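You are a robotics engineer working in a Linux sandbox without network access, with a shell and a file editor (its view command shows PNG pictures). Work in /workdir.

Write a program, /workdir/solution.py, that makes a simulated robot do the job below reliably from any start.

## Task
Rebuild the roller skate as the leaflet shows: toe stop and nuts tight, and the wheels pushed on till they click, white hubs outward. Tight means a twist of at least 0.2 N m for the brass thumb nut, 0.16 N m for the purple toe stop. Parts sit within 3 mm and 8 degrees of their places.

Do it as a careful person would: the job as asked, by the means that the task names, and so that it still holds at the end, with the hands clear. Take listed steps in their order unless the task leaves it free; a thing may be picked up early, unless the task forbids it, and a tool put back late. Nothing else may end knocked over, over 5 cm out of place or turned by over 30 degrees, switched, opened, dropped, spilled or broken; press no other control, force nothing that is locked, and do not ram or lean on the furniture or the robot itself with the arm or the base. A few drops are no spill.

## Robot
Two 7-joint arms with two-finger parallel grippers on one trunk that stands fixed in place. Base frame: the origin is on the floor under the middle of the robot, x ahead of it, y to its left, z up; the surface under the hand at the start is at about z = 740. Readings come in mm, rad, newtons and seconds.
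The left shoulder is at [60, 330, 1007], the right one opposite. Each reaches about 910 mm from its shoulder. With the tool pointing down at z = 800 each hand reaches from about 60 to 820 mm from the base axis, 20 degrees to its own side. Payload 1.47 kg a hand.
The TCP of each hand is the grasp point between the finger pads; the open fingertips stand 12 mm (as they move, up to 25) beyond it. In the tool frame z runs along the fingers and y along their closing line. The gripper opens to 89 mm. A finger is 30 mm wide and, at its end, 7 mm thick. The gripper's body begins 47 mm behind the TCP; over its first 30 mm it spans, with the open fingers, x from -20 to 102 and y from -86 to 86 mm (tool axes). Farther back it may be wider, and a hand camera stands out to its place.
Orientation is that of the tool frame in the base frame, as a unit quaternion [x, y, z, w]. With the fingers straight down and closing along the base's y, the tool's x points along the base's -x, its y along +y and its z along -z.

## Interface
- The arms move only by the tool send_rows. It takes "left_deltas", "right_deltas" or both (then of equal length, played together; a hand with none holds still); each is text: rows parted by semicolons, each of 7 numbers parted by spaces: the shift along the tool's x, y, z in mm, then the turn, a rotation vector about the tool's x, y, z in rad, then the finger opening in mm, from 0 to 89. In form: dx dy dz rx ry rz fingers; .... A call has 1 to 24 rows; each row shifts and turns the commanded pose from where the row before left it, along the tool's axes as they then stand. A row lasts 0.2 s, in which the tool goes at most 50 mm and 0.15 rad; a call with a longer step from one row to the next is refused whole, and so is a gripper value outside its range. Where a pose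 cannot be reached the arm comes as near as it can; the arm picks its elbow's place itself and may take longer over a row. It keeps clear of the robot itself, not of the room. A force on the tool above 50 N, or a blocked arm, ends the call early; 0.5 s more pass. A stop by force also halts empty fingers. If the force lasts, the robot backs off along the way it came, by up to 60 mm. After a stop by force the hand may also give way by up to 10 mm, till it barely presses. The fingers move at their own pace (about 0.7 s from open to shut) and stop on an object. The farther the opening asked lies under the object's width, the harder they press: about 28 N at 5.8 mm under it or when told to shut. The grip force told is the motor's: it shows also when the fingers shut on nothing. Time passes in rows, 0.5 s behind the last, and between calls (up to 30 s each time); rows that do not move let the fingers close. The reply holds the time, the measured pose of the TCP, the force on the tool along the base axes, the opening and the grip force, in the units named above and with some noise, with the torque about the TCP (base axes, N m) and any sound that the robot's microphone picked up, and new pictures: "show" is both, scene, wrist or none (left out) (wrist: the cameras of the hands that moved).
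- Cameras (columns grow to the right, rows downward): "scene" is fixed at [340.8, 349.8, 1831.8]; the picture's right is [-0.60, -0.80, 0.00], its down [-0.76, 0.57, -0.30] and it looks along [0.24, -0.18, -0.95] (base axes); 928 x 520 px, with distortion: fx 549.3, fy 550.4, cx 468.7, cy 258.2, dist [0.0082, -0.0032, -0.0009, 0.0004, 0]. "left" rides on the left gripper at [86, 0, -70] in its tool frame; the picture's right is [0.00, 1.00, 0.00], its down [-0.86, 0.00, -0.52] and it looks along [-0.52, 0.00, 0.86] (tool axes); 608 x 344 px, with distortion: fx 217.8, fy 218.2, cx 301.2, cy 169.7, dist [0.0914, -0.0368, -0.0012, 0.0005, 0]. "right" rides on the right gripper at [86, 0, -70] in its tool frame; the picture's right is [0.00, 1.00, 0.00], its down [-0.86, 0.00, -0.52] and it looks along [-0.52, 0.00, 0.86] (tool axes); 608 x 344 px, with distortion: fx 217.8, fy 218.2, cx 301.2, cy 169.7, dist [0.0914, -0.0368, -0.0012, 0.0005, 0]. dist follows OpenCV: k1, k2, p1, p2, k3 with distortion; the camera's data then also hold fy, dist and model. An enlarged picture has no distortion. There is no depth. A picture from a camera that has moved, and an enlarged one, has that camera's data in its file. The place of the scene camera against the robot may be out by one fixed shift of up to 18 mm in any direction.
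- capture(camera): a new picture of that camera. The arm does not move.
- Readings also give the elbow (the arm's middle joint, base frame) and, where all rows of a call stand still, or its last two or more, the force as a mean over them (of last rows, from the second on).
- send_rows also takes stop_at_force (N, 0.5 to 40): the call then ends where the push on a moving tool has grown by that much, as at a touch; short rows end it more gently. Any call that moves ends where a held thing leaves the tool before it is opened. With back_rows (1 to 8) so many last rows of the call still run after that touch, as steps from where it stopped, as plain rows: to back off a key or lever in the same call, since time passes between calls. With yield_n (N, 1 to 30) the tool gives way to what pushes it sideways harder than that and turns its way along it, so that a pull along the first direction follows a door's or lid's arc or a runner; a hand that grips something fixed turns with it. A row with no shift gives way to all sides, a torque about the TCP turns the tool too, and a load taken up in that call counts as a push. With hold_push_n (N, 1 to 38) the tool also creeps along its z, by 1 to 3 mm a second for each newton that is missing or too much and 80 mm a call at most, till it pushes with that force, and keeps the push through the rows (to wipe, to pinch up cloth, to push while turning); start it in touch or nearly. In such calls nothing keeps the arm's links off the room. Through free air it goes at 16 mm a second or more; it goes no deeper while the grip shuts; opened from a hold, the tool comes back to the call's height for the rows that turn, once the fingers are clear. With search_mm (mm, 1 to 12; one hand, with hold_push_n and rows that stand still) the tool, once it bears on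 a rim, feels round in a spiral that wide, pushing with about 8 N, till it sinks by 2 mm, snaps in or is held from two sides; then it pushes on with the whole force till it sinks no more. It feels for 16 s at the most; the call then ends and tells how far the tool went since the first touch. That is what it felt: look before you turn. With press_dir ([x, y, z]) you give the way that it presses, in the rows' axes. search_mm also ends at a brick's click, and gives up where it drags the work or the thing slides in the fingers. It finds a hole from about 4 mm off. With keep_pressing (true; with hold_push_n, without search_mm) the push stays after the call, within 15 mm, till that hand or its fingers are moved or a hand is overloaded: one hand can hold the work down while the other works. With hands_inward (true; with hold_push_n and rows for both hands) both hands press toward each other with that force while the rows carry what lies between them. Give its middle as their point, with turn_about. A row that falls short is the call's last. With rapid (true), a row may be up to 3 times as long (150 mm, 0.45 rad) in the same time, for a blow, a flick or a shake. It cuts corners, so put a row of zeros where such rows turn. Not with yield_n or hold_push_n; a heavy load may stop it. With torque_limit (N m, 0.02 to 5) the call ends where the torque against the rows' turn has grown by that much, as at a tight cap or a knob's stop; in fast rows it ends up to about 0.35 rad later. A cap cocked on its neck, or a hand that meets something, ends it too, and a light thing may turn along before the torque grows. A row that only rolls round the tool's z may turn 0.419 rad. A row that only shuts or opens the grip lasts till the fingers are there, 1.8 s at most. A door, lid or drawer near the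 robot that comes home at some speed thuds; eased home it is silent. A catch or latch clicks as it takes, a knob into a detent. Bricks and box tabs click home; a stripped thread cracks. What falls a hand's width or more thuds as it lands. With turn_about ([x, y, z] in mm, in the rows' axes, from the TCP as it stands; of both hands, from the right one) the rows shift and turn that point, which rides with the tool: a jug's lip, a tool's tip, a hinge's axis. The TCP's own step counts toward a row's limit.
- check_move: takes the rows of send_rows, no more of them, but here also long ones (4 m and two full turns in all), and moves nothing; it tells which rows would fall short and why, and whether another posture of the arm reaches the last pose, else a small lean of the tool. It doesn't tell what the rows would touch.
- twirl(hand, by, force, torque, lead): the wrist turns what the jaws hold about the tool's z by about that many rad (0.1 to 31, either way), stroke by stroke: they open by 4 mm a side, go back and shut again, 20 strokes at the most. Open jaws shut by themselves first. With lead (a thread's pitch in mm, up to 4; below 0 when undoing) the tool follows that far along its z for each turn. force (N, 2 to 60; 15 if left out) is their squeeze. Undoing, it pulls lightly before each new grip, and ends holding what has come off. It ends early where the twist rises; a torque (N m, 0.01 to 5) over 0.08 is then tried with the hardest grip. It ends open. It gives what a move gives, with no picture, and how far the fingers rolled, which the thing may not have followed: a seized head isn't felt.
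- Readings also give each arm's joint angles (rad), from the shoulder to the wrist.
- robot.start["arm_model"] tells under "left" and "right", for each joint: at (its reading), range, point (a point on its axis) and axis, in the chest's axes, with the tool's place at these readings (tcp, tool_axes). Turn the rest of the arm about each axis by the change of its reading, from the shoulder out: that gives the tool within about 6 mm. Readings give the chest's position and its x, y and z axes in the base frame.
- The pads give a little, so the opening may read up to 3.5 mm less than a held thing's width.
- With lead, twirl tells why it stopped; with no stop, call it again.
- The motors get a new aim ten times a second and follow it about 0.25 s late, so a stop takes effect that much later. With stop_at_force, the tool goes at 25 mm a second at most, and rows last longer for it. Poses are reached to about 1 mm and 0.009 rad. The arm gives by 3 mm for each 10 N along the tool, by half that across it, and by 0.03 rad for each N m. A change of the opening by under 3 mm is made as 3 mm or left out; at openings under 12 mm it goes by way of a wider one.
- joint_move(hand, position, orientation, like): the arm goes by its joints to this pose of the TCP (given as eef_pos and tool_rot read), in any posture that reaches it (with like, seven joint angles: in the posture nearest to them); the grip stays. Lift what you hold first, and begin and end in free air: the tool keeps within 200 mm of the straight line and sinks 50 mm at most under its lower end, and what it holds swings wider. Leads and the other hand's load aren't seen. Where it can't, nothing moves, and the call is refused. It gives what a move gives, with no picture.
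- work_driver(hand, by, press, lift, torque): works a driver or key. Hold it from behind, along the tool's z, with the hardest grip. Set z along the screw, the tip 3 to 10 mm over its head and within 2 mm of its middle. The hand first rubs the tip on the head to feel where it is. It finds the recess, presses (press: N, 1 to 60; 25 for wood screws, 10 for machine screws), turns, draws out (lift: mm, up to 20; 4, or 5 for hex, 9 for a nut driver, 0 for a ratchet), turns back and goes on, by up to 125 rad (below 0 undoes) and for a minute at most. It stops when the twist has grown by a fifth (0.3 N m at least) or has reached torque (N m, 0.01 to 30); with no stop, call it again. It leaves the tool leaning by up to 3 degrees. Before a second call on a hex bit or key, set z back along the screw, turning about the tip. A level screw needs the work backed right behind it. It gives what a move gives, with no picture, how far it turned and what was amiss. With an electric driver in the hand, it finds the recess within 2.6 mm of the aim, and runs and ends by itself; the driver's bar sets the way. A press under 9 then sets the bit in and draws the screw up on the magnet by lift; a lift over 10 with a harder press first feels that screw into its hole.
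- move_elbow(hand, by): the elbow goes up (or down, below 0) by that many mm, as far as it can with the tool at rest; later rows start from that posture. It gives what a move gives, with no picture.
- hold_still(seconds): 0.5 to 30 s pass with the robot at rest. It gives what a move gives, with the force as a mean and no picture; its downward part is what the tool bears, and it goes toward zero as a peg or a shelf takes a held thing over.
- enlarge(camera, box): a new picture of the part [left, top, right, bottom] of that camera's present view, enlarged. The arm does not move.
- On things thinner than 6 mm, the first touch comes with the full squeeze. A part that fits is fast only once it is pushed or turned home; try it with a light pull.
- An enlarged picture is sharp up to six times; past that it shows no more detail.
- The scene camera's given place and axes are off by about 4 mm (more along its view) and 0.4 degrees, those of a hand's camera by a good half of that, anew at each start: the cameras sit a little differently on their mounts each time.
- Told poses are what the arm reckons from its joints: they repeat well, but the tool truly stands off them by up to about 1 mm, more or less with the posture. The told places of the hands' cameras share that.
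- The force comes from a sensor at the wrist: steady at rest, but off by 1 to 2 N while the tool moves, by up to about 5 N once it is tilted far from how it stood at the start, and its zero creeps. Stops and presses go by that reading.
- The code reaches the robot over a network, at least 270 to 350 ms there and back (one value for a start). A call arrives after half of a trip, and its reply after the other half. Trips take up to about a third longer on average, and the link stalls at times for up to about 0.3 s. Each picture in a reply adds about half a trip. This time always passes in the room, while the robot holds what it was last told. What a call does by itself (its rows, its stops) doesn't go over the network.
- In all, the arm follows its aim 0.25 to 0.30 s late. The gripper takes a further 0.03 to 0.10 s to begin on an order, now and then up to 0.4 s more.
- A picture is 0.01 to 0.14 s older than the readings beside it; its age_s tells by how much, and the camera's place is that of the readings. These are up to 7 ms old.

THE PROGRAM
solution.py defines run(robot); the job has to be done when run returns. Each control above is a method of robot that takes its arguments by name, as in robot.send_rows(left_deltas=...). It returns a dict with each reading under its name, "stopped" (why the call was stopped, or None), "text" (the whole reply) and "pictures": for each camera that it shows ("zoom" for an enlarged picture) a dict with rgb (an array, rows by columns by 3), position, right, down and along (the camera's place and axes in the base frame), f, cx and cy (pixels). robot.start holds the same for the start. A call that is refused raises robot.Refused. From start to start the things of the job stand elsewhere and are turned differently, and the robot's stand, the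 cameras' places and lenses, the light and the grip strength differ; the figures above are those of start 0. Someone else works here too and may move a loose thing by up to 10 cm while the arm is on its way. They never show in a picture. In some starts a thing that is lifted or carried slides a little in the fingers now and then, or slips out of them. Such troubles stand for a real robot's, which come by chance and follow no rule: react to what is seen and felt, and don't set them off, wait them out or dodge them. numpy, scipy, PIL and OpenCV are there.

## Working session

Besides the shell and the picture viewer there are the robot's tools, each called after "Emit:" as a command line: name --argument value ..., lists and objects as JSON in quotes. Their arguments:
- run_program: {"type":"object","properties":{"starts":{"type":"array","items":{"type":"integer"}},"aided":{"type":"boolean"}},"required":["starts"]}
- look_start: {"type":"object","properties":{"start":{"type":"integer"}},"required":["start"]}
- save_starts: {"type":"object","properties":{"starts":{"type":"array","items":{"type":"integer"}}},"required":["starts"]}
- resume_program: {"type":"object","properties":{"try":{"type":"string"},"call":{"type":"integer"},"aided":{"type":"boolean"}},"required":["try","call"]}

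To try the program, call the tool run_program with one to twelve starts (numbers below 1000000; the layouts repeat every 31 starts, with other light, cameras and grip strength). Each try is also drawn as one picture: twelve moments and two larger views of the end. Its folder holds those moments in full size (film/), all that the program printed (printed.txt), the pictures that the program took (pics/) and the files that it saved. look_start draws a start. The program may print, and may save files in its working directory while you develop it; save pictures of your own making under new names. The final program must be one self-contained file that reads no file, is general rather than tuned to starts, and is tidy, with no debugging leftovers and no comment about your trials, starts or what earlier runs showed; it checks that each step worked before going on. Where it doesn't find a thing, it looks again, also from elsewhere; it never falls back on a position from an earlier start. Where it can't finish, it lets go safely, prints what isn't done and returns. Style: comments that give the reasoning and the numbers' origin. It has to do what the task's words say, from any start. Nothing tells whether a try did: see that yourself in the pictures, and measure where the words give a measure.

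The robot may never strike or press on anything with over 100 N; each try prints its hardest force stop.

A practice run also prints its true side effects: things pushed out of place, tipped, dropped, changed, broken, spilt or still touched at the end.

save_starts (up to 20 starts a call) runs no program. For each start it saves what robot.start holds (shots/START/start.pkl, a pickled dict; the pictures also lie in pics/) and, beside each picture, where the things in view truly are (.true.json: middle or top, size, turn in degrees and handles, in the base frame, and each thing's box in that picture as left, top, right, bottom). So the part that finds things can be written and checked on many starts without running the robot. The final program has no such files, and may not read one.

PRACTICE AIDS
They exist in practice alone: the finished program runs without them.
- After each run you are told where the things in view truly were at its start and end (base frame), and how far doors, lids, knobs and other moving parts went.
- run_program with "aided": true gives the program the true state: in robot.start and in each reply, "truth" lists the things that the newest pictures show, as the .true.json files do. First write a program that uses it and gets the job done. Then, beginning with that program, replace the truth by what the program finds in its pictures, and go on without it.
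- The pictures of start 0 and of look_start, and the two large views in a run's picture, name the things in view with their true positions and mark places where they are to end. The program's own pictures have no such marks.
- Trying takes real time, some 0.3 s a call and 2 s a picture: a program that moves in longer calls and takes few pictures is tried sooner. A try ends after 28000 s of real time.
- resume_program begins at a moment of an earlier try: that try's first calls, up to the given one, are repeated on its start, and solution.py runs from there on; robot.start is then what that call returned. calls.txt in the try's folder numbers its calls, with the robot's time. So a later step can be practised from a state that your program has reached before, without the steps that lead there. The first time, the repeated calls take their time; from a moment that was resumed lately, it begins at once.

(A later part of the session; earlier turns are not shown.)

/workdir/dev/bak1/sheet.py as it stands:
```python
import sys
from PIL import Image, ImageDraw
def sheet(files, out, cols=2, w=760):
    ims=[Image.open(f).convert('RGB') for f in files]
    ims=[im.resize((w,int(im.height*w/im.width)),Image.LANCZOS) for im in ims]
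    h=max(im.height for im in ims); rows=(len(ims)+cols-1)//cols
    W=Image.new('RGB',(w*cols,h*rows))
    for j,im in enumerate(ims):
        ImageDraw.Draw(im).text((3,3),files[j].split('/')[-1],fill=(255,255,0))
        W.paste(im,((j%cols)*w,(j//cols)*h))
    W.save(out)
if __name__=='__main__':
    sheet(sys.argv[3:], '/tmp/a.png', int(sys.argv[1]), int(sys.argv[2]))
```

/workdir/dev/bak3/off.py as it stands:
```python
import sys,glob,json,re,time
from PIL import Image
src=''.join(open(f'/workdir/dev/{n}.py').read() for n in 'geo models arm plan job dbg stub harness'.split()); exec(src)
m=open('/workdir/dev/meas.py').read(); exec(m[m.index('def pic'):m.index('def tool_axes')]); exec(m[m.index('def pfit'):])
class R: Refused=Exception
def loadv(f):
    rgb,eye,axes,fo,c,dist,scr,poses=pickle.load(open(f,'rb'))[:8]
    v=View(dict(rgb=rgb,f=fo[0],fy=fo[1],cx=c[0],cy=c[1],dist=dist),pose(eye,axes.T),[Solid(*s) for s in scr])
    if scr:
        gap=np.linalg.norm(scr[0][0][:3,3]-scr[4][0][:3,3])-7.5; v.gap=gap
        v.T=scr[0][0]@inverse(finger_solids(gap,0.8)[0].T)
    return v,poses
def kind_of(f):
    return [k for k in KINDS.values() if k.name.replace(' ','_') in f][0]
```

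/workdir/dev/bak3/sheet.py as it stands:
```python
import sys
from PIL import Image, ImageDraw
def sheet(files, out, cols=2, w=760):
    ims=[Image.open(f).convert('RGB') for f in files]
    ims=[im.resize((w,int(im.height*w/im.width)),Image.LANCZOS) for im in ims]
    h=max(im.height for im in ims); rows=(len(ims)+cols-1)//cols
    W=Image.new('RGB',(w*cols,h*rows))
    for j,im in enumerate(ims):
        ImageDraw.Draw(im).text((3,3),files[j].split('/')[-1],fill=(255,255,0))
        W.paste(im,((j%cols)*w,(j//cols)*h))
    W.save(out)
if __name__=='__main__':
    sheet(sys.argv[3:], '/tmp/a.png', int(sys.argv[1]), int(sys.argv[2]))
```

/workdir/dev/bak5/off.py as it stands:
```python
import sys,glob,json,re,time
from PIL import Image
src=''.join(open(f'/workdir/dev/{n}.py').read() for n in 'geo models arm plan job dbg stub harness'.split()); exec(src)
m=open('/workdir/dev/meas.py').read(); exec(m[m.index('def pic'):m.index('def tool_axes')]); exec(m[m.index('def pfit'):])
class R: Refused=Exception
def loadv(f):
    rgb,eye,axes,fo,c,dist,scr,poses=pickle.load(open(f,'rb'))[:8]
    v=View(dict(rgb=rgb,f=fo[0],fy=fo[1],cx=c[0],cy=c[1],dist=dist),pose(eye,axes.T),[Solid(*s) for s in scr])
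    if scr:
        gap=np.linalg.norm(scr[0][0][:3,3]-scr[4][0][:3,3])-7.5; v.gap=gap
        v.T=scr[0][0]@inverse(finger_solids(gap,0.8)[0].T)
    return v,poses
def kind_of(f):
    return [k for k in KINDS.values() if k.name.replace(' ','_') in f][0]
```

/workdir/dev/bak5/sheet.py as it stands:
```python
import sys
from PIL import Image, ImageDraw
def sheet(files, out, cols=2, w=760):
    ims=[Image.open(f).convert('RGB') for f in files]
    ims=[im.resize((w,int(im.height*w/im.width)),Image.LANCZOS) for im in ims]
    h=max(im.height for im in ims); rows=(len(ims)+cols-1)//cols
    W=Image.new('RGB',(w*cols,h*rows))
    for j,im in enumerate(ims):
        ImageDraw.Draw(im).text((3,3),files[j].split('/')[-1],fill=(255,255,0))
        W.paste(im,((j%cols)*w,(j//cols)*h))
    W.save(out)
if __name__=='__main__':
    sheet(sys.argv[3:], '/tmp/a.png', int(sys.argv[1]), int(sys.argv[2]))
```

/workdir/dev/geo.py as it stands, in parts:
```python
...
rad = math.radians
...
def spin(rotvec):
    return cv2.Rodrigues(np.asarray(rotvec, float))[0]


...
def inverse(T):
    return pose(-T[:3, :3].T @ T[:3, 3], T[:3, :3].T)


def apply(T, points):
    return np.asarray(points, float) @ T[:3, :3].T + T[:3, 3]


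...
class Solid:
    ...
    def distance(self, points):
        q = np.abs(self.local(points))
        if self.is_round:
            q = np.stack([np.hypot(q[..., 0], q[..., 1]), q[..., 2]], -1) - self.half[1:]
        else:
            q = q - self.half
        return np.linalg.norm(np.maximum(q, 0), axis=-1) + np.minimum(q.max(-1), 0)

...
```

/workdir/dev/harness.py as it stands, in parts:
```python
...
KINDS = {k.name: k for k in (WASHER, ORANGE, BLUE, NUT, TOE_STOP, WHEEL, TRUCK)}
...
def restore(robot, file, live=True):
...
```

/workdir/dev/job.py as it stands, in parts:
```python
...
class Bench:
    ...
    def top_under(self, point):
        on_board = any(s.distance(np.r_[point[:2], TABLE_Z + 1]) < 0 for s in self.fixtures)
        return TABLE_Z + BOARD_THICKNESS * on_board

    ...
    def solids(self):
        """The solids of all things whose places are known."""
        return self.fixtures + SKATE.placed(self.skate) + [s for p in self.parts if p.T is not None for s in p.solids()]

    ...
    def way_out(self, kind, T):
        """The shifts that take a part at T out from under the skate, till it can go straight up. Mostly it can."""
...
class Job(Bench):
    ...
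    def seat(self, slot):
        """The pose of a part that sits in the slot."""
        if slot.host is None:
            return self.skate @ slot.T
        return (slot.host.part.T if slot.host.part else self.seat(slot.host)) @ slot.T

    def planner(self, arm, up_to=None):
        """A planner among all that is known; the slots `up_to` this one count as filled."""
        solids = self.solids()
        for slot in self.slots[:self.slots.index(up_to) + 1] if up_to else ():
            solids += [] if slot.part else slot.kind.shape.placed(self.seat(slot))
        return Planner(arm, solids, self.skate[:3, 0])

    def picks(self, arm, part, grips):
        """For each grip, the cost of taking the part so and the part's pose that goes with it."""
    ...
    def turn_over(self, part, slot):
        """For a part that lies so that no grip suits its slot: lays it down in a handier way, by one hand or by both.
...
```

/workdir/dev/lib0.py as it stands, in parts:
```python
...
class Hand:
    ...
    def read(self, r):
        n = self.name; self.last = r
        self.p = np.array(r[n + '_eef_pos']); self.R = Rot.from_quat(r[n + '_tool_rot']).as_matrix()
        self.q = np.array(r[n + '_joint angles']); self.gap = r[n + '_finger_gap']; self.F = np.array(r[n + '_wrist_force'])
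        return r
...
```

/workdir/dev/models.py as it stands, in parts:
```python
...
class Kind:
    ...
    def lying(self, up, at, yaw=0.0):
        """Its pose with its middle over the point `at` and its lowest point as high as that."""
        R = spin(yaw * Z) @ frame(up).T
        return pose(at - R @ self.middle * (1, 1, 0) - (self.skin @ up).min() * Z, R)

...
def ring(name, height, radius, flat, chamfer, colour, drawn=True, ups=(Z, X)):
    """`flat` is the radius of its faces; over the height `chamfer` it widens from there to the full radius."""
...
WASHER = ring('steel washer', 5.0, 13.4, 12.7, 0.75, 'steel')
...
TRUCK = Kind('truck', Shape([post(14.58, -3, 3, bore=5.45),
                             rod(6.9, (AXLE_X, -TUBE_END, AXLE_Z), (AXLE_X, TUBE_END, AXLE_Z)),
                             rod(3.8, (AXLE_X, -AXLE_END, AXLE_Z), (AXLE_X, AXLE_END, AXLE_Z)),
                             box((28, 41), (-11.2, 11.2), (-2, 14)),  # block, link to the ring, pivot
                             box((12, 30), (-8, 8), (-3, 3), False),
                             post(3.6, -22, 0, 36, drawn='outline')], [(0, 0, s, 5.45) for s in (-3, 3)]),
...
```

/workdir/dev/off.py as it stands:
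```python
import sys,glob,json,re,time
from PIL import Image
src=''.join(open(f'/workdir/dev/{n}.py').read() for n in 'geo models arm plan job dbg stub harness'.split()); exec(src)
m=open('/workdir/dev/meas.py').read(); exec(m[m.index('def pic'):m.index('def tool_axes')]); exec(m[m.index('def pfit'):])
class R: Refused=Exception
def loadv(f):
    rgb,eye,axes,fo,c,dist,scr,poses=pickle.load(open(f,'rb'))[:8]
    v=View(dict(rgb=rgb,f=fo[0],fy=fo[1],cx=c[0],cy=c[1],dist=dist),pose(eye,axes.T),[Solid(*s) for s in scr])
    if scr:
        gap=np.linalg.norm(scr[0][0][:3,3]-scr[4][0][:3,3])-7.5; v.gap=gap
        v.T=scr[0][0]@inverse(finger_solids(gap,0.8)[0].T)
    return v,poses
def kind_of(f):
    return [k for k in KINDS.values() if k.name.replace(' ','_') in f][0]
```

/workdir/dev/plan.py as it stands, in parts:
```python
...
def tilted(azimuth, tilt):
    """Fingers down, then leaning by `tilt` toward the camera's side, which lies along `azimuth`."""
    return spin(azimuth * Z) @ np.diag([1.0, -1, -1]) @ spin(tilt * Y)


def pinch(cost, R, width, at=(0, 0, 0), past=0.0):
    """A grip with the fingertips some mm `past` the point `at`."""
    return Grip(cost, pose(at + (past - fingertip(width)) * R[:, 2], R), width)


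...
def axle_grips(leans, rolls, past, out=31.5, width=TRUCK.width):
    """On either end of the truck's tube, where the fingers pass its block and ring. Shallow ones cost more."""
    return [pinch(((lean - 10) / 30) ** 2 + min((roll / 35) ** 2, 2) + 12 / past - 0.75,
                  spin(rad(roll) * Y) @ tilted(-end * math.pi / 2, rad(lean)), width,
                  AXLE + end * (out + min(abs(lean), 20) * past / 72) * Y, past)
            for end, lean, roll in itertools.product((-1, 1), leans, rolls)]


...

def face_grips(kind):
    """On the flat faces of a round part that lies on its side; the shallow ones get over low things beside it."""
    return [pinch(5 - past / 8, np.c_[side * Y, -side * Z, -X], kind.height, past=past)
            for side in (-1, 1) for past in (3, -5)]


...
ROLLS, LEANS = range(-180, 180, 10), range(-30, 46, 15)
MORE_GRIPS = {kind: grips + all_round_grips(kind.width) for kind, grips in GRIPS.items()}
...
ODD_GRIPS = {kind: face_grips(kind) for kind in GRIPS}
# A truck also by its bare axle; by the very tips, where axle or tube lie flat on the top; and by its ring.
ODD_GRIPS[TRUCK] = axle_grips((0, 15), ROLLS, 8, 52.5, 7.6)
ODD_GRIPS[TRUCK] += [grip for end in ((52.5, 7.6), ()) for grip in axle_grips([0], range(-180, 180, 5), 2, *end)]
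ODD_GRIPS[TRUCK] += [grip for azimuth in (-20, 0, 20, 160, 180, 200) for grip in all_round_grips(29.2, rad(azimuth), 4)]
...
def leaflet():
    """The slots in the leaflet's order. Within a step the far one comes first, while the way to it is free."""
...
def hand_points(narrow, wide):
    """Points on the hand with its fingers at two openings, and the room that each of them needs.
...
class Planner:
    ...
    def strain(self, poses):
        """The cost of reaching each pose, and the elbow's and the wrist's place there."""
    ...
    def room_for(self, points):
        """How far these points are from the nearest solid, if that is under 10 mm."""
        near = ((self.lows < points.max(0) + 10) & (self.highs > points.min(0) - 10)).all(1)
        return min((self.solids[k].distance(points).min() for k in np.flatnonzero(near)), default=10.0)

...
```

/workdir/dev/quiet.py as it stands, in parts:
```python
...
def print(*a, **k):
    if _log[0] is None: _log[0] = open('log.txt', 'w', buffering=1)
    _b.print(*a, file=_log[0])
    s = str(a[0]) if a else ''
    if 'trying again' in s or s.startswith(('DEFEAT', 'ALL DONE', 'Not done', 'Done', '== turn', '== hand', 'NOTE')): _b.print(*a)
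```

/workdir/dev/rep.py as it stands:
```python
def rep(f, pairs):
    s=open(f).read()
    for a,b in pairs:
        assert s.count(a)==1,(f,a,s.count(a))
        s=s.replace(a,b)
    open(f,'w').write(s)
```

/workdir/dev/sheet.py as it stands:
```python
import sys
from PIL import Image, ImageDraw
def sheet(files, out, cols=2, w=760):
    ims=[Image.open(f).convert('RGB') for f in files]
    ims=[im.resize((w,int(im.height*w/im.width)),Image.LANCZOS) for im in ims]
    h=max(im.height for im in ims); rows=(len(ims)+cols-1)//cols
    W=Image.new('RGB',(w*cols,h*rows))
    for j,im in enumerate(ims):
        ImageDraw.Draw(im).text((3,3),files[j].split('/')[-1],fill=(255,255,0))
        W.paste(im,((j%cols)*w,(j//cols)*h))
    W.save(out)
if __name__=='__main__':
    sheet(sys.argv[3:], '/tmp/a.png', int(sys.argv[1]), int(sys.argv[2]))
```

View /tmp/a.png

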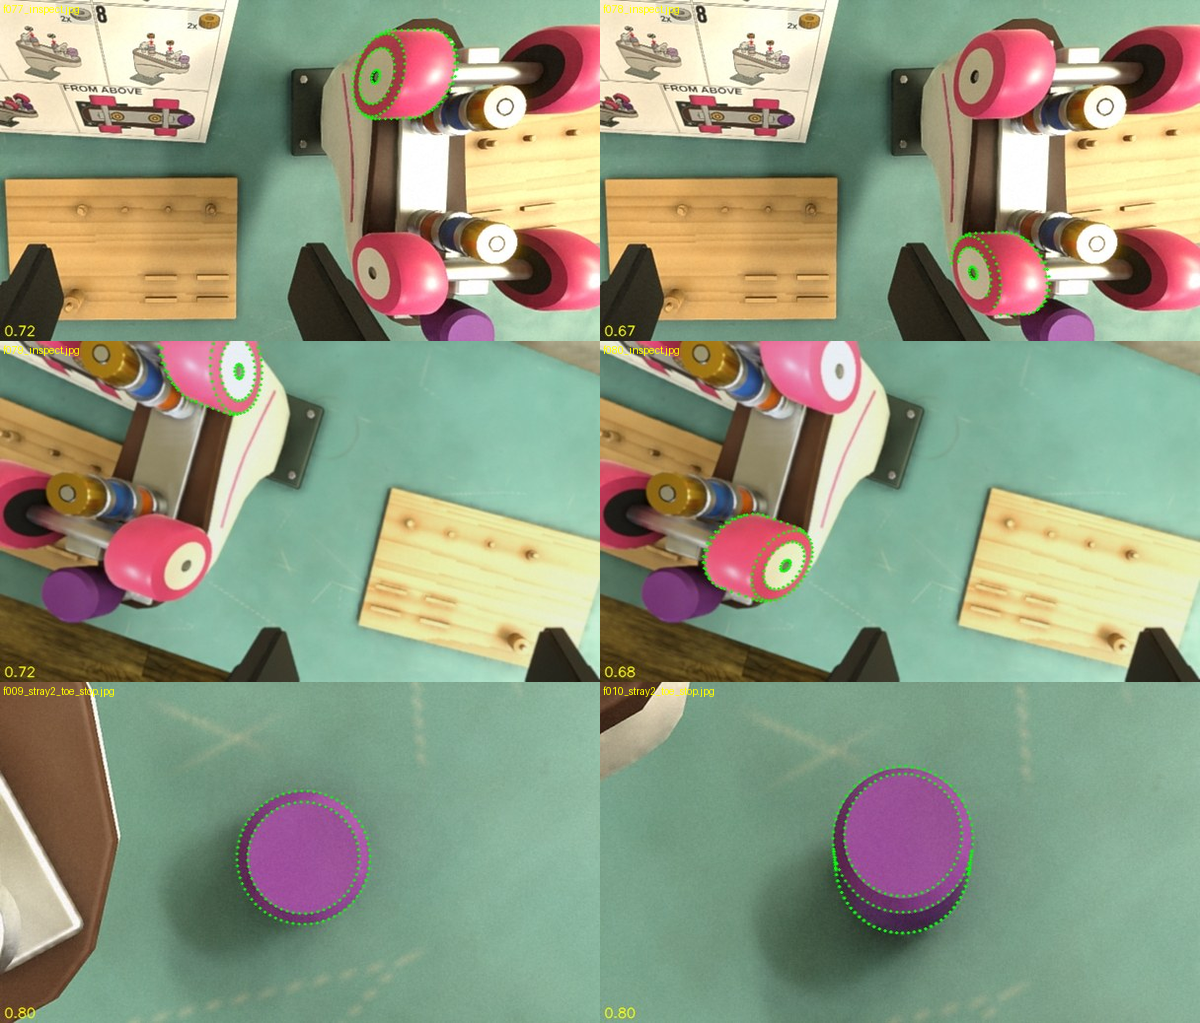

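```bash
cd /workdir; python3 dev/sheet.py 2 608 $(ls runs/053_start46/f*wide_truck*.jpg | head -2) $(ls runs/053_start46/f*stray2_truck*.jpg | head -2); grep -A9 -m1 'turn: drag' runs/053_start46/log.txt | cut -c1-130; grep -B12 -m1 'slipped' runs/053_start46/log.txt | cut -c1-130; ls runs/053_start46/ck*
```

```text
== turn: drag truck right 26.1 [ 707.67 -202.45  793.75] [ 60.62 -35.     0.  ] [ 0.4  -0.14 -0.91]
608.6 l move<rise<use p[ 748.3  153.3 1043.7] F[-0.4 -1.   0.3] M[ 0.16 -0.03  0.08] g24.5 q0.1 0.5 0.1 1.2 0.0 1.0 -1.4
611.5 l swing<park<use p[ 435.7  517.5 1110.4] F[ 0.3 -1.2  0.2] M[0.17 0.04 0.11] g24.5 q-0.5 -0.6 -0.0 2.3 -0.0 0.9 0.0
613.2 r fingers<drag<turn_over p[ 471.7 -412.6 1110.2] F[-0.7 -0.5  0.1] M[ 0.07 -0.08  0.03] g0.0 q-0.2 -0.6 -0.0 2.3 -0.0 0.9 0.
616.5 r swing<drag<turn_over p[ 771.1 -239.9 1044.9] F[-0.8 -0.4  0.4] M[ 0.06 -0.09  0.04] g0.0 q0.3 0.6 -0.1 1.2 -0.2 1.0 0.6
619.8 r move<drag<turn_over p[ 771.5 -238.5  831.9] F[-0.8 -0.8  0.2] M[ 0.1  -0.1   0.06] g0.0 q0.3 0.8 -0.1 1.5 -0.2 0.5 0.7
622.1 r move<drag<turn_over p[ 710.7 -204.2  831.3] F[-1.  -0.7  0.3] M[ 0.1  -0.11  0.06] g0.0 q0.4 0.6 -0.2 1.8 -0.3 0.4 0.9
624.5 r press<drag<turn_over p[ 712.  -203.8  826.8] F[-1.8 -1.5  6.3] M[ 0.06 -0.08  0.06] g0.0 q0.4 0.6 -0.2 1.8 -0.3 0.4 0.9
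625.7 r move<ease<press p[ 711.7 -203.9  826.9] F[-0.8 -0.6  3. ] M[ 0.1  -0.13  0.06] g0.0 q0.4 0.6 -0.2 1.8 -0.3 0.4 0.9
626.8 r move<ease<press p[ 711.  -203.9  826.9] F[-0.9 -0.4  2.4] M[ 0.07 -0.12  0.05] g0.0 q0.4 0.6 -0.2 1.8 -0.3 0.4 0.9
508.8 r move<let_go<attempt p[670.6 108.6 977.4] F[-0.9 -0.8  0.1] M[ 0.08 -0.1   0.06] g36.0 q0.8 0.6 -0.2 1.4 -0.4 0.5 0.8
  seated 0.74 [-0.34 -0.25  0.89] [-0.67  0.71  0.  ]
CHECKPOINT 264
== rear truck: left cost 3.15 from [ 565.1  -277.62  777.78] z [ 0.29 -0.5  -0.81] -> [ 0.47 -0.34 -0.81] arc 0
511.9 r move<rise<use p[ 648.6   91.9 1043.9] F[-0.8 -0.8  0.2] M[ 0.08 -0.08  0.06] g36.0 q0.8 0.5 -0.2 1.5 -0.4 0.6 0.8
514.2 r swing<park<use p[ 471.3 -412.4 1110.1] F[-0.7 -0.9  0.1] M[ 0.11 -0.08  0.07] g36.0 q-0.2 -0.6 -0.0 2.4 0.0 0.9 -0.0
516.9 l swing<take<attempt p[ 592.  -240.9 1044.1] F[-0.1  0.1  0.5] M[-0.02  0.03  0.  ] g36.0 q0.7 0.7 0.1 1.1 0.1 0.8 -1.3
519.2 l move<take<attempt p[ 592.9 -240.   849.7] F[0.1 0.1 0.5] M[ 0.    0.05 -0.01] g32.9 q0.7 0.9 0.2 1.3 0.1 0.3 -1.4
  pick truck 0.8 (array([ 563.96, -279.06,  777.99]), array([-1.14, -1.43,  0.21]), array([-0.  ,  0.  ,  0.46]))
523.4 l move<take<attempt p[ 597.5 -250.8  797. ] F[0.4 0.  0.4] M[ 0.    0.08 -0.02] g32.9 q0.7 1.0 0.2 1.3 0.1 0.3 -1.4
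524.9 l fingers<take<attempt p[ 597.4 -250.8  797. ] F[0.2 0.2 0.5] M[ 0.    0.07 -0.02] g13.6 q0.7 1.0 0.2 1.3 0.1 0.3 -1.4
528.1 l move<carry<slide_on p[ 646.6 -136.6 1019.2] F[-0.3 -1.   0.3] M[0.09 0.04 0.05] g0.0 q0.6 0.6 0.1 1.4 0.2 0.6 -1.4 heard: 
rear truck: the truck slipped out of the fingers; trying again
runs/053_start46/ck198.pkl
runs/053_start46/ck213.pkl
runs/053_start46/ck231.pkl
runs/053_start46/ck247.pkl
runs/053_start46/ck26.pkl
runs/053_start46/ck264.pkl
runs/053_start46/ck295.pkl
```

View /tmp/a.png

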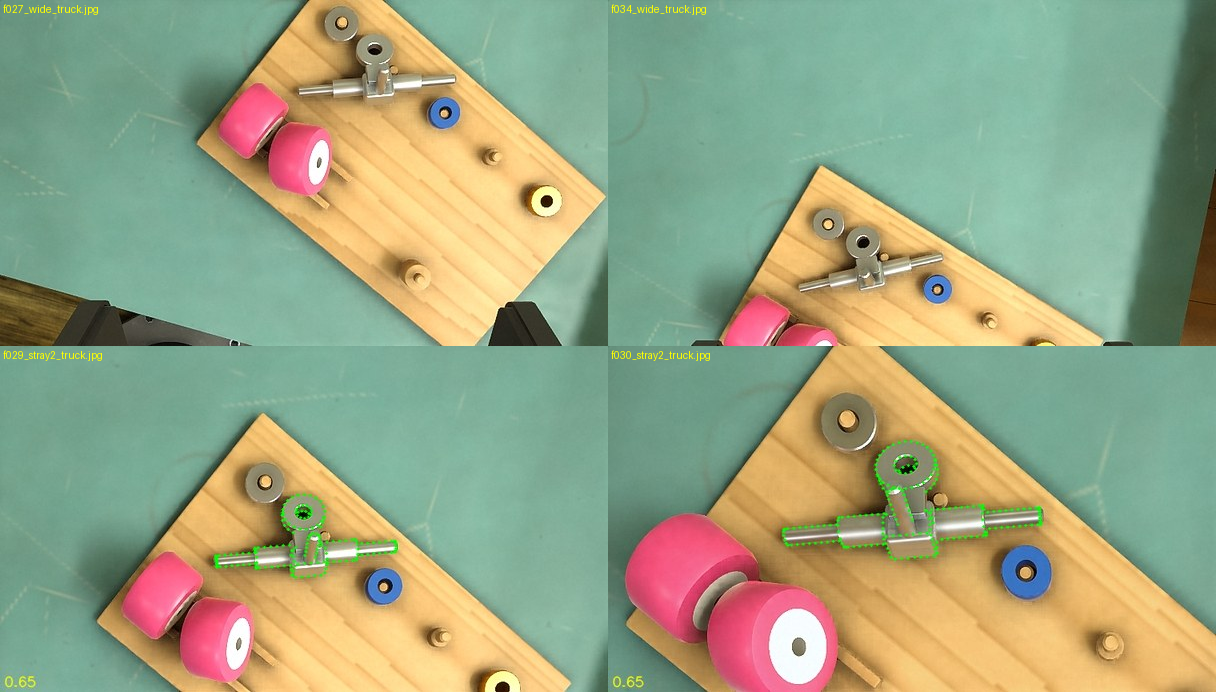

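```bash
cd /workdir/dev; python3 - <<'EOF'
from rep import rep
rep('plan.py',[("""def face_grips(kind):""",
'''def pivot_grips():
    """On the pivot of a truck that lies upside down, with the fingers' lowest corner just short of its block."""
    return [pinch(3.0, R, 7.2, (36, 0, -6) + tilt / 2 * R[:, 0]) for tilt in (0, 25) for azimuth in range(0, 360, 30)
            for R in [spin(math.pi * X) @ tilted(rad(azimuth), rad(tilt))]]


def face_grips(kind):'''),
("""# A truck also by its bare axle; by the very tips, where axle or tube lie flat on the top; and by its ring.
ODD_GRIPS[TRUCK] = axle_grips((0, 15), ROLLS, 8, 52.5, 7.6)
""","""# A truck also by its pivot or bare axle; by the very tips, where axle or tube lie flat on the top; and by its ring.
ODD_GRIPS[TRUCK] = pivot_grips() + axle_grips((0, 15), ROLLS, 8, 52.5, 7.6)
""")])
EOF
cat > t51.py <<'EOF'
exec(open('/workdir/dev/off.py').read())
class Stop(Exception): pass
def stop(*a): raise Stop
job=restore(R(),'/workdir/runs/053_start46/ck295.pkl',live=False); job.take=stop; job.use=stop
slot=[s for s in job.slots if not s.part][0]
part=[p for p in job.parts if p.kind is TRUCK and not p.slot][0]; t0=time.time()
for a in job.arms: print([round(c,1) for c,_ in job.picks(a,part,pivot_grips())])
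try: job.turn_over(part,slot)
except Stop: pass
print(time.time()-t0)
EOF
python3 t51.py
cat > t52.py <<'EOF'
exec(open('/workdir/dev/off.py').read())
import random
N=int(sys.argv[1]); kinds=[KINDS[k] for k in sys.argv[2].split(',')]
runs=sorted(glob.glob('/workdir/runs/053_*'))
for kind in kinds:
    rng=random.Random(1); res=collections.Counter(); t0=time.time()
    for it in range(N):
        run=rng.choice(runs); cks=sorted(glob.glob(run+'/ck*.pkl'),key=lambda f:int(f.split('ck')[-1][:-4]))
        ks=[k for k,s in enumerate(leaflet()) if s.kind is kind and k<len(cks)]
        if not ks: continue
        k=rng.choice(ks); job=restore(R(),cks[k],live=False); slot=job.slots[k]
        part=rng.choice([p for p in job.parts if p.kind is kind and not p.slot]); home=part.last[:3,3]; part.T=None
        for _ in range(300):
            at=home+rng.random()*(job.seat(slot)[:3,3]-home)+(rng.gauss(0,40),rng.gauss(0,40),0); at[2]=job.top_under(at)
            up=rng.choice([u for u in kind.ups if not (kind is WASHER and u[2]<0.5) and not (kind is TRUCK and u[2]==1)])
            T=kind.lying(up,at,rng.uniform(0,6.3))
            if job.planner(job.arms[0]).room_for(apply(T,kind.skin)+0.6*Z)>0: break
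        part.T=T; grips=MORE_GRIPS[kind]+ODD_GRIPS[kind]; out='none'
        for SPREAD in (20,10):
            if min(c for a in job.arms for c,_ in job.picks(a,part,grips))<np.inf: out=SPREAD; break
        local=apply(inverse(job.skate),at)
        if out=='none' and abs(local[1])<75 and -150<local[0]<150: out='under'
        res[out]+=1
        if out=='none': print('   ',kind.name,run[-7:],k,at.round(),up.round(1))
    print(kind.name,dict(res),round(time.time()-t0),flush=True)
EOF
(python3 t52.py 60 "steel washer,blue cushion,brass thumb nut" > /tmp/m1.txt 2>&1 &) ; timeout 550 python3 t52.py 50 "truck,wheel"; cat /tmp/m1.txt
```

```text
[inf, inf, inf, inf, inf, inf, inf, inf, inf, inf, inf, inf, inf, inf, inf, inf, inf, inf, inf, inf, inf, inf, inf, inf]
[inf, inf, inf, inf, inf, inf, inf, inf, inf, inf, inf, inf, inf, inf, inf, inf, inf, inf, inf, inf, inf, inf, inf, inf]
== turn: drag truck right 26.1 [ 707.67 -202.45  793.75] [ 60.62 -35.     0.  ] [ 0.4  -0.14 -0.91]
20.335463047027588
    truck start46 6 [729.  -9. 740.] [ 0.4  0.  -0.9]
    truck start20 6 [691.   7. 740.] [ 0.4  0.  -0.9]
    truck start46 6 [680. -11. 740.] [ 0.4  0.  -0.9]
    truck start44 5 [704. 191. 740.] [0.4 0.4 0.8]
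truck {20: 30, 'under': 13, 'none': 4, 10: 3} 50
    wheel start45 14 [813.  30. 740.] [-0. -0. -1.]
    wheel start20 14 [755.  30. 740.] [1. 0. 0.]
wheel {20: 37, 'none': 2, 'under': 6} 43
    steel washer start45 10 [728.   3. 740.] [0. 0. 1.]
    steel washer start46 2 [ 737. -252.  750.] [0. 0. 1.]
    steel washer start44 10 [668.  34. 740.] [0. 0. 1.]
    steel washer start45 9 [693. 204. 740.] [0. 0. 1.]
    steel washer start46 2 [ 691. -132.  750.] [0. 0. 1.]
steel washer {20: 36, 'under': 19, 'none': 5} 69
```

```bash
cd /workdir/dev; cat > t53.py <<'EOF'
exec(open('/workdir/dev/off.py').read())
job=restore(R(),'/workdir/runs/053_start46/ck295.pkl',live=False)
part=[p for p in job.parts if p.kind is TRUCK and not p.slot][0]
print(part.T.round(2), job.way_out(TRUCK,part.T))
for a in job.arms:
  pl=job.planner(a)
  for g in pivot_grips()[::2]:
    T=part.T@g.T; loc,needs=hand_points(g.width+6,g.width+SPREAD); pts=apply(T,loc)
    r=sorted(((s.distance(pts)/needs).min(),j,(s.distance(pts)/needs).argmin()) for j,s in enumerate(pl.solids))[0]
    print(a.name,T[:3,2].round(2),pl.strain(T[None])[0].round(1),round(r[0],2),pl.solids[r[1]].half,pl.solids[r[1]].T[:3,3].round(1),loc[r[2]].round())
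EOF
python3 t53.py; cat /tmp/m1.txt
```

```text
[[  -0.86   -0.36   -0.38  731.39]
 [  -0.33    0.93   -0.14 -193.17]
 [   0.4     0.01   -0.92  758.57]
 [   0.      0.      0.      1.  ]] [array([0., 0., 0.])]
left [-0.38 -0.14 -0.92] [inf] 2.79 [9. 8. 3.] [ 713.4 -200.1  767. ] [-15.  -7.  25.]
left [-0.38 -0.14 -0.92] [inf] 2.79 [9. 8. 3.] [ 713.4 -200.1  767. ] [-3. -7. 25.]
left [-0.38 -0.14 -0.92] [inf] 2.79 [9. 8. 3.] [ 713.4 -200.1  767. ] [ -3. -10.  25.]
left [-0.38 -0.14 -0.92] [inf] 2.79 [9. 8. 3.] [ 713.4 -200.1  767. ] [15.  7. 25.]
left [-0.38 -0.14 -0.92] [inf] 2.79 [9. 8. 3.] [ 713.4 -200.1  767. ] [ 3.  7. 25.]
left [-0.38 -0.14 -0.92] [inf] 2.79 [9. 8. 3.] [ 713.4 -200.1  767. ] [ 3. 10. 25.]
left [-0.7  -0.26 -0.66] [inf] 2.75 [ 6.5 11.2  8. ] [ 699.6 -205.3  766.9] [-15. -10.  25.]
left [-0.39 -0.54 -0.75] [inf] 1.75 [9. 8. 3.] [ 713.4 -200.1  767. ] [-15. -14.  25.]
left [-0.03 -0.4  -0.92] [inf] 1.75 [9. 8. 3.] [ 713.4 -200.1  767. ] [-15. -10.  25.]
left [ 0.02  0.01 -1.  ] [inf] 2.75 [ 6.5 11.2  8. ] [ 699.6 -205.3  766.9] [-15.  10.  25.]
left [-0.29  0.29 -0.91] [inf] 1.75 [9. 8. 3.] [ 713.4 -200.1  767. ] [-15.  10.  25.]
left [-0.65  0.15 -0.74] [inf] 1.75 [9. 8. 3.] [ 713.4 -200.1  767. ] [-15.   7.  25.]
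right [-0.38 -0.14 -0.92] [inf] 2.79 [9. 8. 3.] [ 713.4 -200.1  767. ] [-15.  -7.  25.]
right [-0.38 -0.14 -0.92] [inf] 2.79 [9. 8. 3.] [ 713.4 -200.1  767. ] [-3. -7. 25.]
right [-0.38 -0.14 -0.92] [inf] 2.79 [9. 8. 3.] [ 713.4 -200.1  767. ] [ -3. -10.  25.]
right [-0.38 -0.14 -0.92] [inf] 2.79 [9. 8. 3.] [ 713.4 -200.1  767. ] [15.  7. 25.]
right [-0.38 -0.14 -0.92] [inf] 2.79 [9. 8. 3.] [ 713.4 -200.1  767. ] [ 3.  7. 25.]
right [-0.38 -0.14 -0.92] [inf] 2.79 [9. 8. 3.] [ 713.4 -200.1  767. ] [ 3. 10. 25.]
right [-0.7  -0.26 -0.66] [inf] 2.75 [ 6.5 11.2  8. ] [ 699.6 -205.3  766.9] [-15. -10.  25.]
right [-0.39 -0.54 -0.75] [inf] 1.75 [9. 8. 3.] [ 713.4 -200.1  767. ] [-15. -14.  25.]
right [-0.03 -0.4  -0.92] [1.8] 1.75 [9. 8. 3.] [ 713.4 -200.1  767. ] [-15. -10.  25.]
right [ 0.02  0.01 -1.  ] [0.3] 2.75 [ 6.5 11.2  8. ] [ 699.6 -205.3  766.9] [-15.  10.  25.]
right [-0.29  0.29 -0.91] [inf] 1.75 [9. 8. 3.] [ 713.4 -200.1  767. ] [-15.  10.  25.]
right [-0.65  0.15 -0.74] [inf] 1.75 [9. 8. 3.] [ 713.4 -200.1  767. ] [-15.   7.  25.]
    steel washer start45 10 [728.   3. 740.] [0. 0. 1.]
    steel washer start46 2 [ 737. -252.  750.] [0. 0. 1.]
    steel washer start44 10 [668.  34. 740.] [0. 0. 1.]
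    steel washer start45 9 [693. 204. 740.] [0. 0. 1.]
    steel washer start46 2 [ 691. -132.  750.] [0. 0. 1.]
steel washer {20: 36, 'under': 19, 'none': 5} 69
```

```bash
cd /workdir/dev; python3 - <<'EOF'
from rep import rep
rep('plan.py',[("""    return [pinch(3.0, R, 7.2, (36, 0, -6) + tilt / 2 * R[:, 0]) for tilt in (0, 25) for azimuth in range(0, 360, 30)
            for R in [spin(math.pi * X) @ tilted(rad(azimuth), rad(tilt))]]""",
"""    return [pinch(3.0, R, 7.2, (36, 0, -6) + min(tilt / 2, 13) * R[:, 0]) for tilt in range(0, 61, 15)
            for azimuth in range(0, 360, 20) for R in [spin(math.pi * X) @ tilted(rad(azimuth), rad(tilt))]]""")])
EOF
python3 t51.py | cut -c1-900; cat /tmp/m1.txt
```

```text
[inf, inf, inf, inf, inf, inf, inf, inf, inf, inf, inf, inf, inf, inf, inf, inf, inf, inf, inf, inf, inf, inf, inf, inf, inf, inf, inf, inf, inf, inf, inf, inf, inf, inf, inf, inf, inf, inf, inf, inf, inf, inf, inf, inf, inf, inf, inf, inf, inf, inf, inf, inf, inf, inf, inf, inf, inf, inf, inf, inf, inf, inf, inf, inf, inf, inf, inf, inf, inf, inf, inf, inf, inf, inf, inf, inf, inf, inf, inf, np.float64(7.1), inf, inf, inf, inf, inf, inf, inf, inf, inf, inf]
[inf, inf, inf, inf, inf, inf, inf, inf, inf, inf, inf, inf, inf, inf, inf, inf, inf, inf, inf, inf, inf, inf, inf, inf, inf, inf, inf, inf, inf, inf, inf, inf, inf, inf, inf, inf, inf, inf, inf, inf, inf, inf, inf, inf, np.float64(5.6), np.float64(5.7), inf, inf, inf, inf, inf, inf, inf, inf, inf, inf, inf, inf, inf, inf, np.float64(5.2), np.float64(4.5), np.float64(3.9), np.float64(3.9), np.float64(3.9), np.float64(5.5), inf, inf, inf, inf, inf, inf, inf, inf, inf, inf, inf, inf, inf, np.float64(5.8), np.float64(4.9), np.float64(4.9), np.float64(4.6), np.float64(6.0), inf, inf, inf, inf, inf, inf]
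== turn over truck: right cost 4.65 w 7.2 z [ 0.39 -0.1  -0.92] [ 659.59   29.07 1001.22] fit
33.73649978637695
    steel washer start45 10 [728.   3. 740.] [0. 0. 1.]
    steel washer start46 2 [ 737. -252.  750.] [0. 0. 1.]
    steel washer start44 10 [668.  34. 740.] [0. 0. 1.]
    steel washer start45 9 [693. 204. 740.] [0. 0. 1.]
    steel washer start46 2 [ 691. -132.  750.] [0. 0. 1.]
steel washer {20: 36, 'under': 19, 'none': 5} 69
```

```bash
cd /workdir/dev; cat /tmp/m1.txt; pgrep -af t52; diff bak8/plan.py plan.py; diff bak8/job.py job.py
```

```text
    steel washer start45 10 [728.   3. 740.] [0. 0. 1.]
    steel washer start46 2 [ 737. -252.  750.] [0. 0. 1.]
    steel washer start44 10 [668.  34. 740.] [0. 0. 1.]
    steel washer start45 9 [693. 204. 740.] [0. 0. 1.]
    steel washer start46 2 [ 691. -132.  750.] [0. 0. 1.]
steel washer {20: 36, 'under': 19, 'none': 5} 69
    blue cushion start54 7 [ 789. -204.  740.] [1. 0. 0.]
    blue cushion start44 8 [649.  30. 740.] [1. 0. 0.]
    blue cushion start47 7 [784. -39. 740.] [1. 0. 0.]
    blue cushion start44 7 [770. 229. 740.] [1. 0. 0.]
    blue cushion start54 8 [707. -64. 740.] [1. 0. 0.]
    blue cushion start54 7 [650. 190. 740.] [1. 0. 0.]
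    blue cushion start20 7 [821.  -7. 740.] [1. 0. 0.]
    blue cushion start44 7 [791. 203. 740.] [1. 0. 0.]
    blue cushion start45 8 [694.   2. 740.] [1. 0. 0.]
    blue cushion start44 8 [668.  28. 740.] [1. 0. 0.]
    blue cushion start20 7 [862.   3. 740.] [0. 0. 1.]
    blue cushion start45 8 [657.  32. 740.] [1. 0. 0.]
    blue cushion start44 8 [687.  34. 740.] [0. 0. 1.]
    blue cushion start47 7 [719.  34. 740.] [1. 0. 0.]
    blue cushion start45 7 [792.  21. 740.] [1. 0. 0.]
    blue cushion start44 7 [797.  19. 740.] [0. 0. 1.]
    blue cushion start45 8 [697.  -7. 740.] [1. 0. 0.]
blue cushion {20: 20, 'none': 17, 'under': 15, 10: 1} 91
    brass thumb nut start54 11 [ 807. -312.  740.] [1. 0. 0.]
    brass thumb nut start47 12 [796. -57. 740.] [-0. -0. -1.]
    brass thumb nut start45 11 [ 812. -168.  740.] [-0. -0. -1.]
    brass thumb nut start47 11 [807. -50. 740.] [-0. -0. -1.]
    brass thumb nut start42 11 [760.  -7. 740.] [-0. -0. -1.]
    brass thumb nut start42 12 [706.  16. 740.] [-0. -0. -1.]
    brass thumb nut start54 11 [ 801. -214.  740.] [1. 0. 0.]
    brass thumb nut start20 11 [823. -32. 740.] [1. 0. 0.]
    brass thumb nut start45 12 [706.   9. 740.] [1. 0. 0.]
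    brass thumb nut start54 11 [822. 188. 740.] [1. 0. 0.]
    brass thumb nut start54 12 [710. -16. 740.] [-0. -0. -1.]
    brass thumb nut start54 11 [728. 203. 740.] [1. 0. 0.]
    brass thumb nut start45 12 [676.  -6. 740.] [1. 0. 0.]
    brass thumb nut start47 11 [822. -46. 740.] [-0. -0. -1.]
    brass thumb nut start44 11 [849. -31. 740.] [-0. -0. -1.]
    brass thumb nut start44 11 [829. -84. 740.] [-0. -0. -1.]
    brass thumb nut start20 12 [ 835. -126.  740.] [1. 0. 0.]
    brass thumb nut start54 12 [699. -60. 740.] [-0. -0. -1.]
brass thumb nut {20: 21, 'none': 18, 'under': 15, 10: 1} 58
46a47,52
> def pivot_grips():
>     """On the pivot of a truck that lies upside down, with the fingers' lowest corner just short of its block."""
>     return [pinch(3.0, R, 7.2, (36, 0, -6) + min(tilt / 2, 13) * R[:, 0]) for tilt in range(0, 61, 15)
>             for azimuth in range(0, 360, 20) for R in [spin(math.pi * X) @ tilted(rad(azimuth), rad(tilt))]]
> 
> 
70,71c76,77
< # A truck also by its bare axle; by the very tips, where axle or tube lie flat on the top; and by its ring.
< ODD_GRIPS[TRUCK] = axle_grips((0, 15), ROLLS, 8, 52.5, 7.6)
---
> # A truck also by its pivot or bare axle; by the very tips, where axle or tube lie flat on the top; and by its ring.
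> ODD_GRIPS[TRUCK] = pivot_grips() + axle_grips((0, 15), ROLLS, 8, 52.5, 7.6)
568c568
<         guesses = [host] + [G for _, G in search(shape, host, view, 4, screens, view.axes[2])]
---
>         guesses = [host] + [G for _, G in search(shape, host, view, 7, screens, view.axes[2])]
570c570
<         seat = host @ slot.T
---
>         seat = host @ slot.T if host_score > 0.3 else seat
747c747,750
<         part.T, part.slot, slot.part = T if kind is TRUCK else seat, slot, part
---
>         # The two hands may disagree by 5 mm, so the model keeps to the skate's own measures. A truck has some play.
>         seat = self.seat(slot)
>         play = rotvec_of(T[:3, :3] @ seat[:3, :3].T) * Z * (kind is TRUCK)
>         part.T, part.slot, slot.part = turned(seat, play, seat[:3, 3]), slot, part
```

```bash
cd /workdir/dev; python3 - <<'EOF'
import glob,re
for f in sorted(glob.glob('/workdir/runs/0[3-5][0-9]_*/log.txt')):
    L=open(f).read().splitlines(); src=''
    if any('NOTE drop' in l for l in L): continue
    for i,l in enumerate(L):
        m=re.match(r'  pick [a-z ]+ 0\.\d+ \(array\(\[(.*?)\]',l)
        if m: src=re.sub(r'\.\d*|\s','',m[1])
        if 'slipped out' in l:
            nxt=[]; 
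            for k in L[i+1:]:
                if k.startswith('==') or 'DEFEAT' in k: break
                if 'two looks' in k: nxt.append(k)
            at=re.findall(r'\[(.*?)\]',nxt[-1]) if nxt else ['','']
            prev=re.match(r'\S+ \w (\S+)',L[i-1])
            print(f.split('/')[-2],l.split(':')[0][-14:].ljust(14),src.ljust(14),'->',re.sub(r'\.\d*','',' '.join(at[0].split())).ljust(14),at[1].split()[-1:] ,prev and prev[1],'|',k[:22])
EOF
```

```text
032_start11 rear truck     589,415,777    -> 702 401 753    ['1.'] move<carry<slide_on | == rear truck: left co
032_start11 rear truck     575,-291,777   -> 806 -403 746   ['-0.91'] move<carry<slide_on | == turn over truck: le
032_start11 rear truck     701,400,769    -> 893 -534 812   ['-0.01'] swing<park<hand_over | == turn over truck: ri
032_start12 t steel washer 796,-54,762    -> 795 -54 759    ['1.'] move<carry<slide_on | == upper front steel w
032_start12 rass thumb nut 783,-277,756   -> 780 -279 754   ['1.'] move<carry<slide_on | == front brass thumb n
032_start13 orange cushion 701,317,756    -> 712 251 756    ['1.'] move<carry<slide_on | == rear orange cushion
032_start13 ar right wheel 643,-18,779    -> 641 -30 771    ['-1.'] move<carry<slide_on | == rear right wheel: r
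032_start13 ar right wheel 649,-85,780    -> 641 -141 765   ['-1.'] move<carry<slide_on | == rear right wheel: l
032_start13 ont left wheel 520,107,758    -> 529 99 756     ['1.'] move<carry<slide_on | == front left wheel: l
033_start16 r steel washer 723,307,760    -> 721 305 760    ['1.'] move<carry<slide_on | == lower rear steel wa
033_start16 front truck    680,-282,777   -> 673 -342 757   ['-0.92'] move<carry<slide_on | == turn over truck: ri
042_start11 rass thumb nut 708,452,756    -> 704 452 753    ['-1.'] move<carry<slide_on | == rear brass thumb nu
042_start11 rass thumb nut 695,-335,757   -> 682 -336 754   ['-1.'] move<carry<slide_on | == front brass thumb n
043_start13 ear left wheel 597,336,778    -> 596 353 770    ['-1.'] move<carry<slide_on | == rear left wheel: le
043_start13 nt right wheel 650,-86,778    -> 650 -50 770    ['1.'] move<carry<slide_on | == front right wheel: 
047_start38 orange cushion 714,412,756    -> 689 309 749    ['0.'] move<carry<slide_on | == rear orange cushion
047_start40 r blue cushion 645,459,757    -> 647 458 755    ['1.'] move<carry<slide_on | == rear blue cushion: 
047_start43 t steel washer 641,184,761    -> 660 161 754    ['1.'] move<carry<slide_on | DEFEAT a steel washer 
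047_start50 ont left wheel 304,-463,779   -> 376 -421 767   ['-0.'] move<carry<slide_on | == front left wheel: r
049_start33 rear truck     601,534,778    -> 726 578 764    ['-0.98'] move<carry<slide_on | == rear truck: right c
049_start39 ont left wheel 522,258,778    -> 524 255 779    ['-0.'] move<carry<slide_on | == front left wheel: l
053_start20 t blue cushion 752,-198,758   -> 752 -199 756   ['1.'] move<carry<slide_on | == front blue cushion:
053_start20 ont left wheel 565,332,777    -> 570 342 769    ['-1.'] move<carry<slide_on | == turn over wheel: ri
053_start20 ont left wheel 573,339,772    -> 569 341 770    ['-1.'] move<carry<hand_over | == turn over wheel: ri
053_start42 rass thumb nut 696,-336,757   -> 642 -134 756   ['1.'] move<carry<slide_on | == front brass thumb n
053_start46 rear truck     563,-279,777   -> 731 -193 757   ['-0.93'] move<carry<slide_on | == rear truck: left co
```

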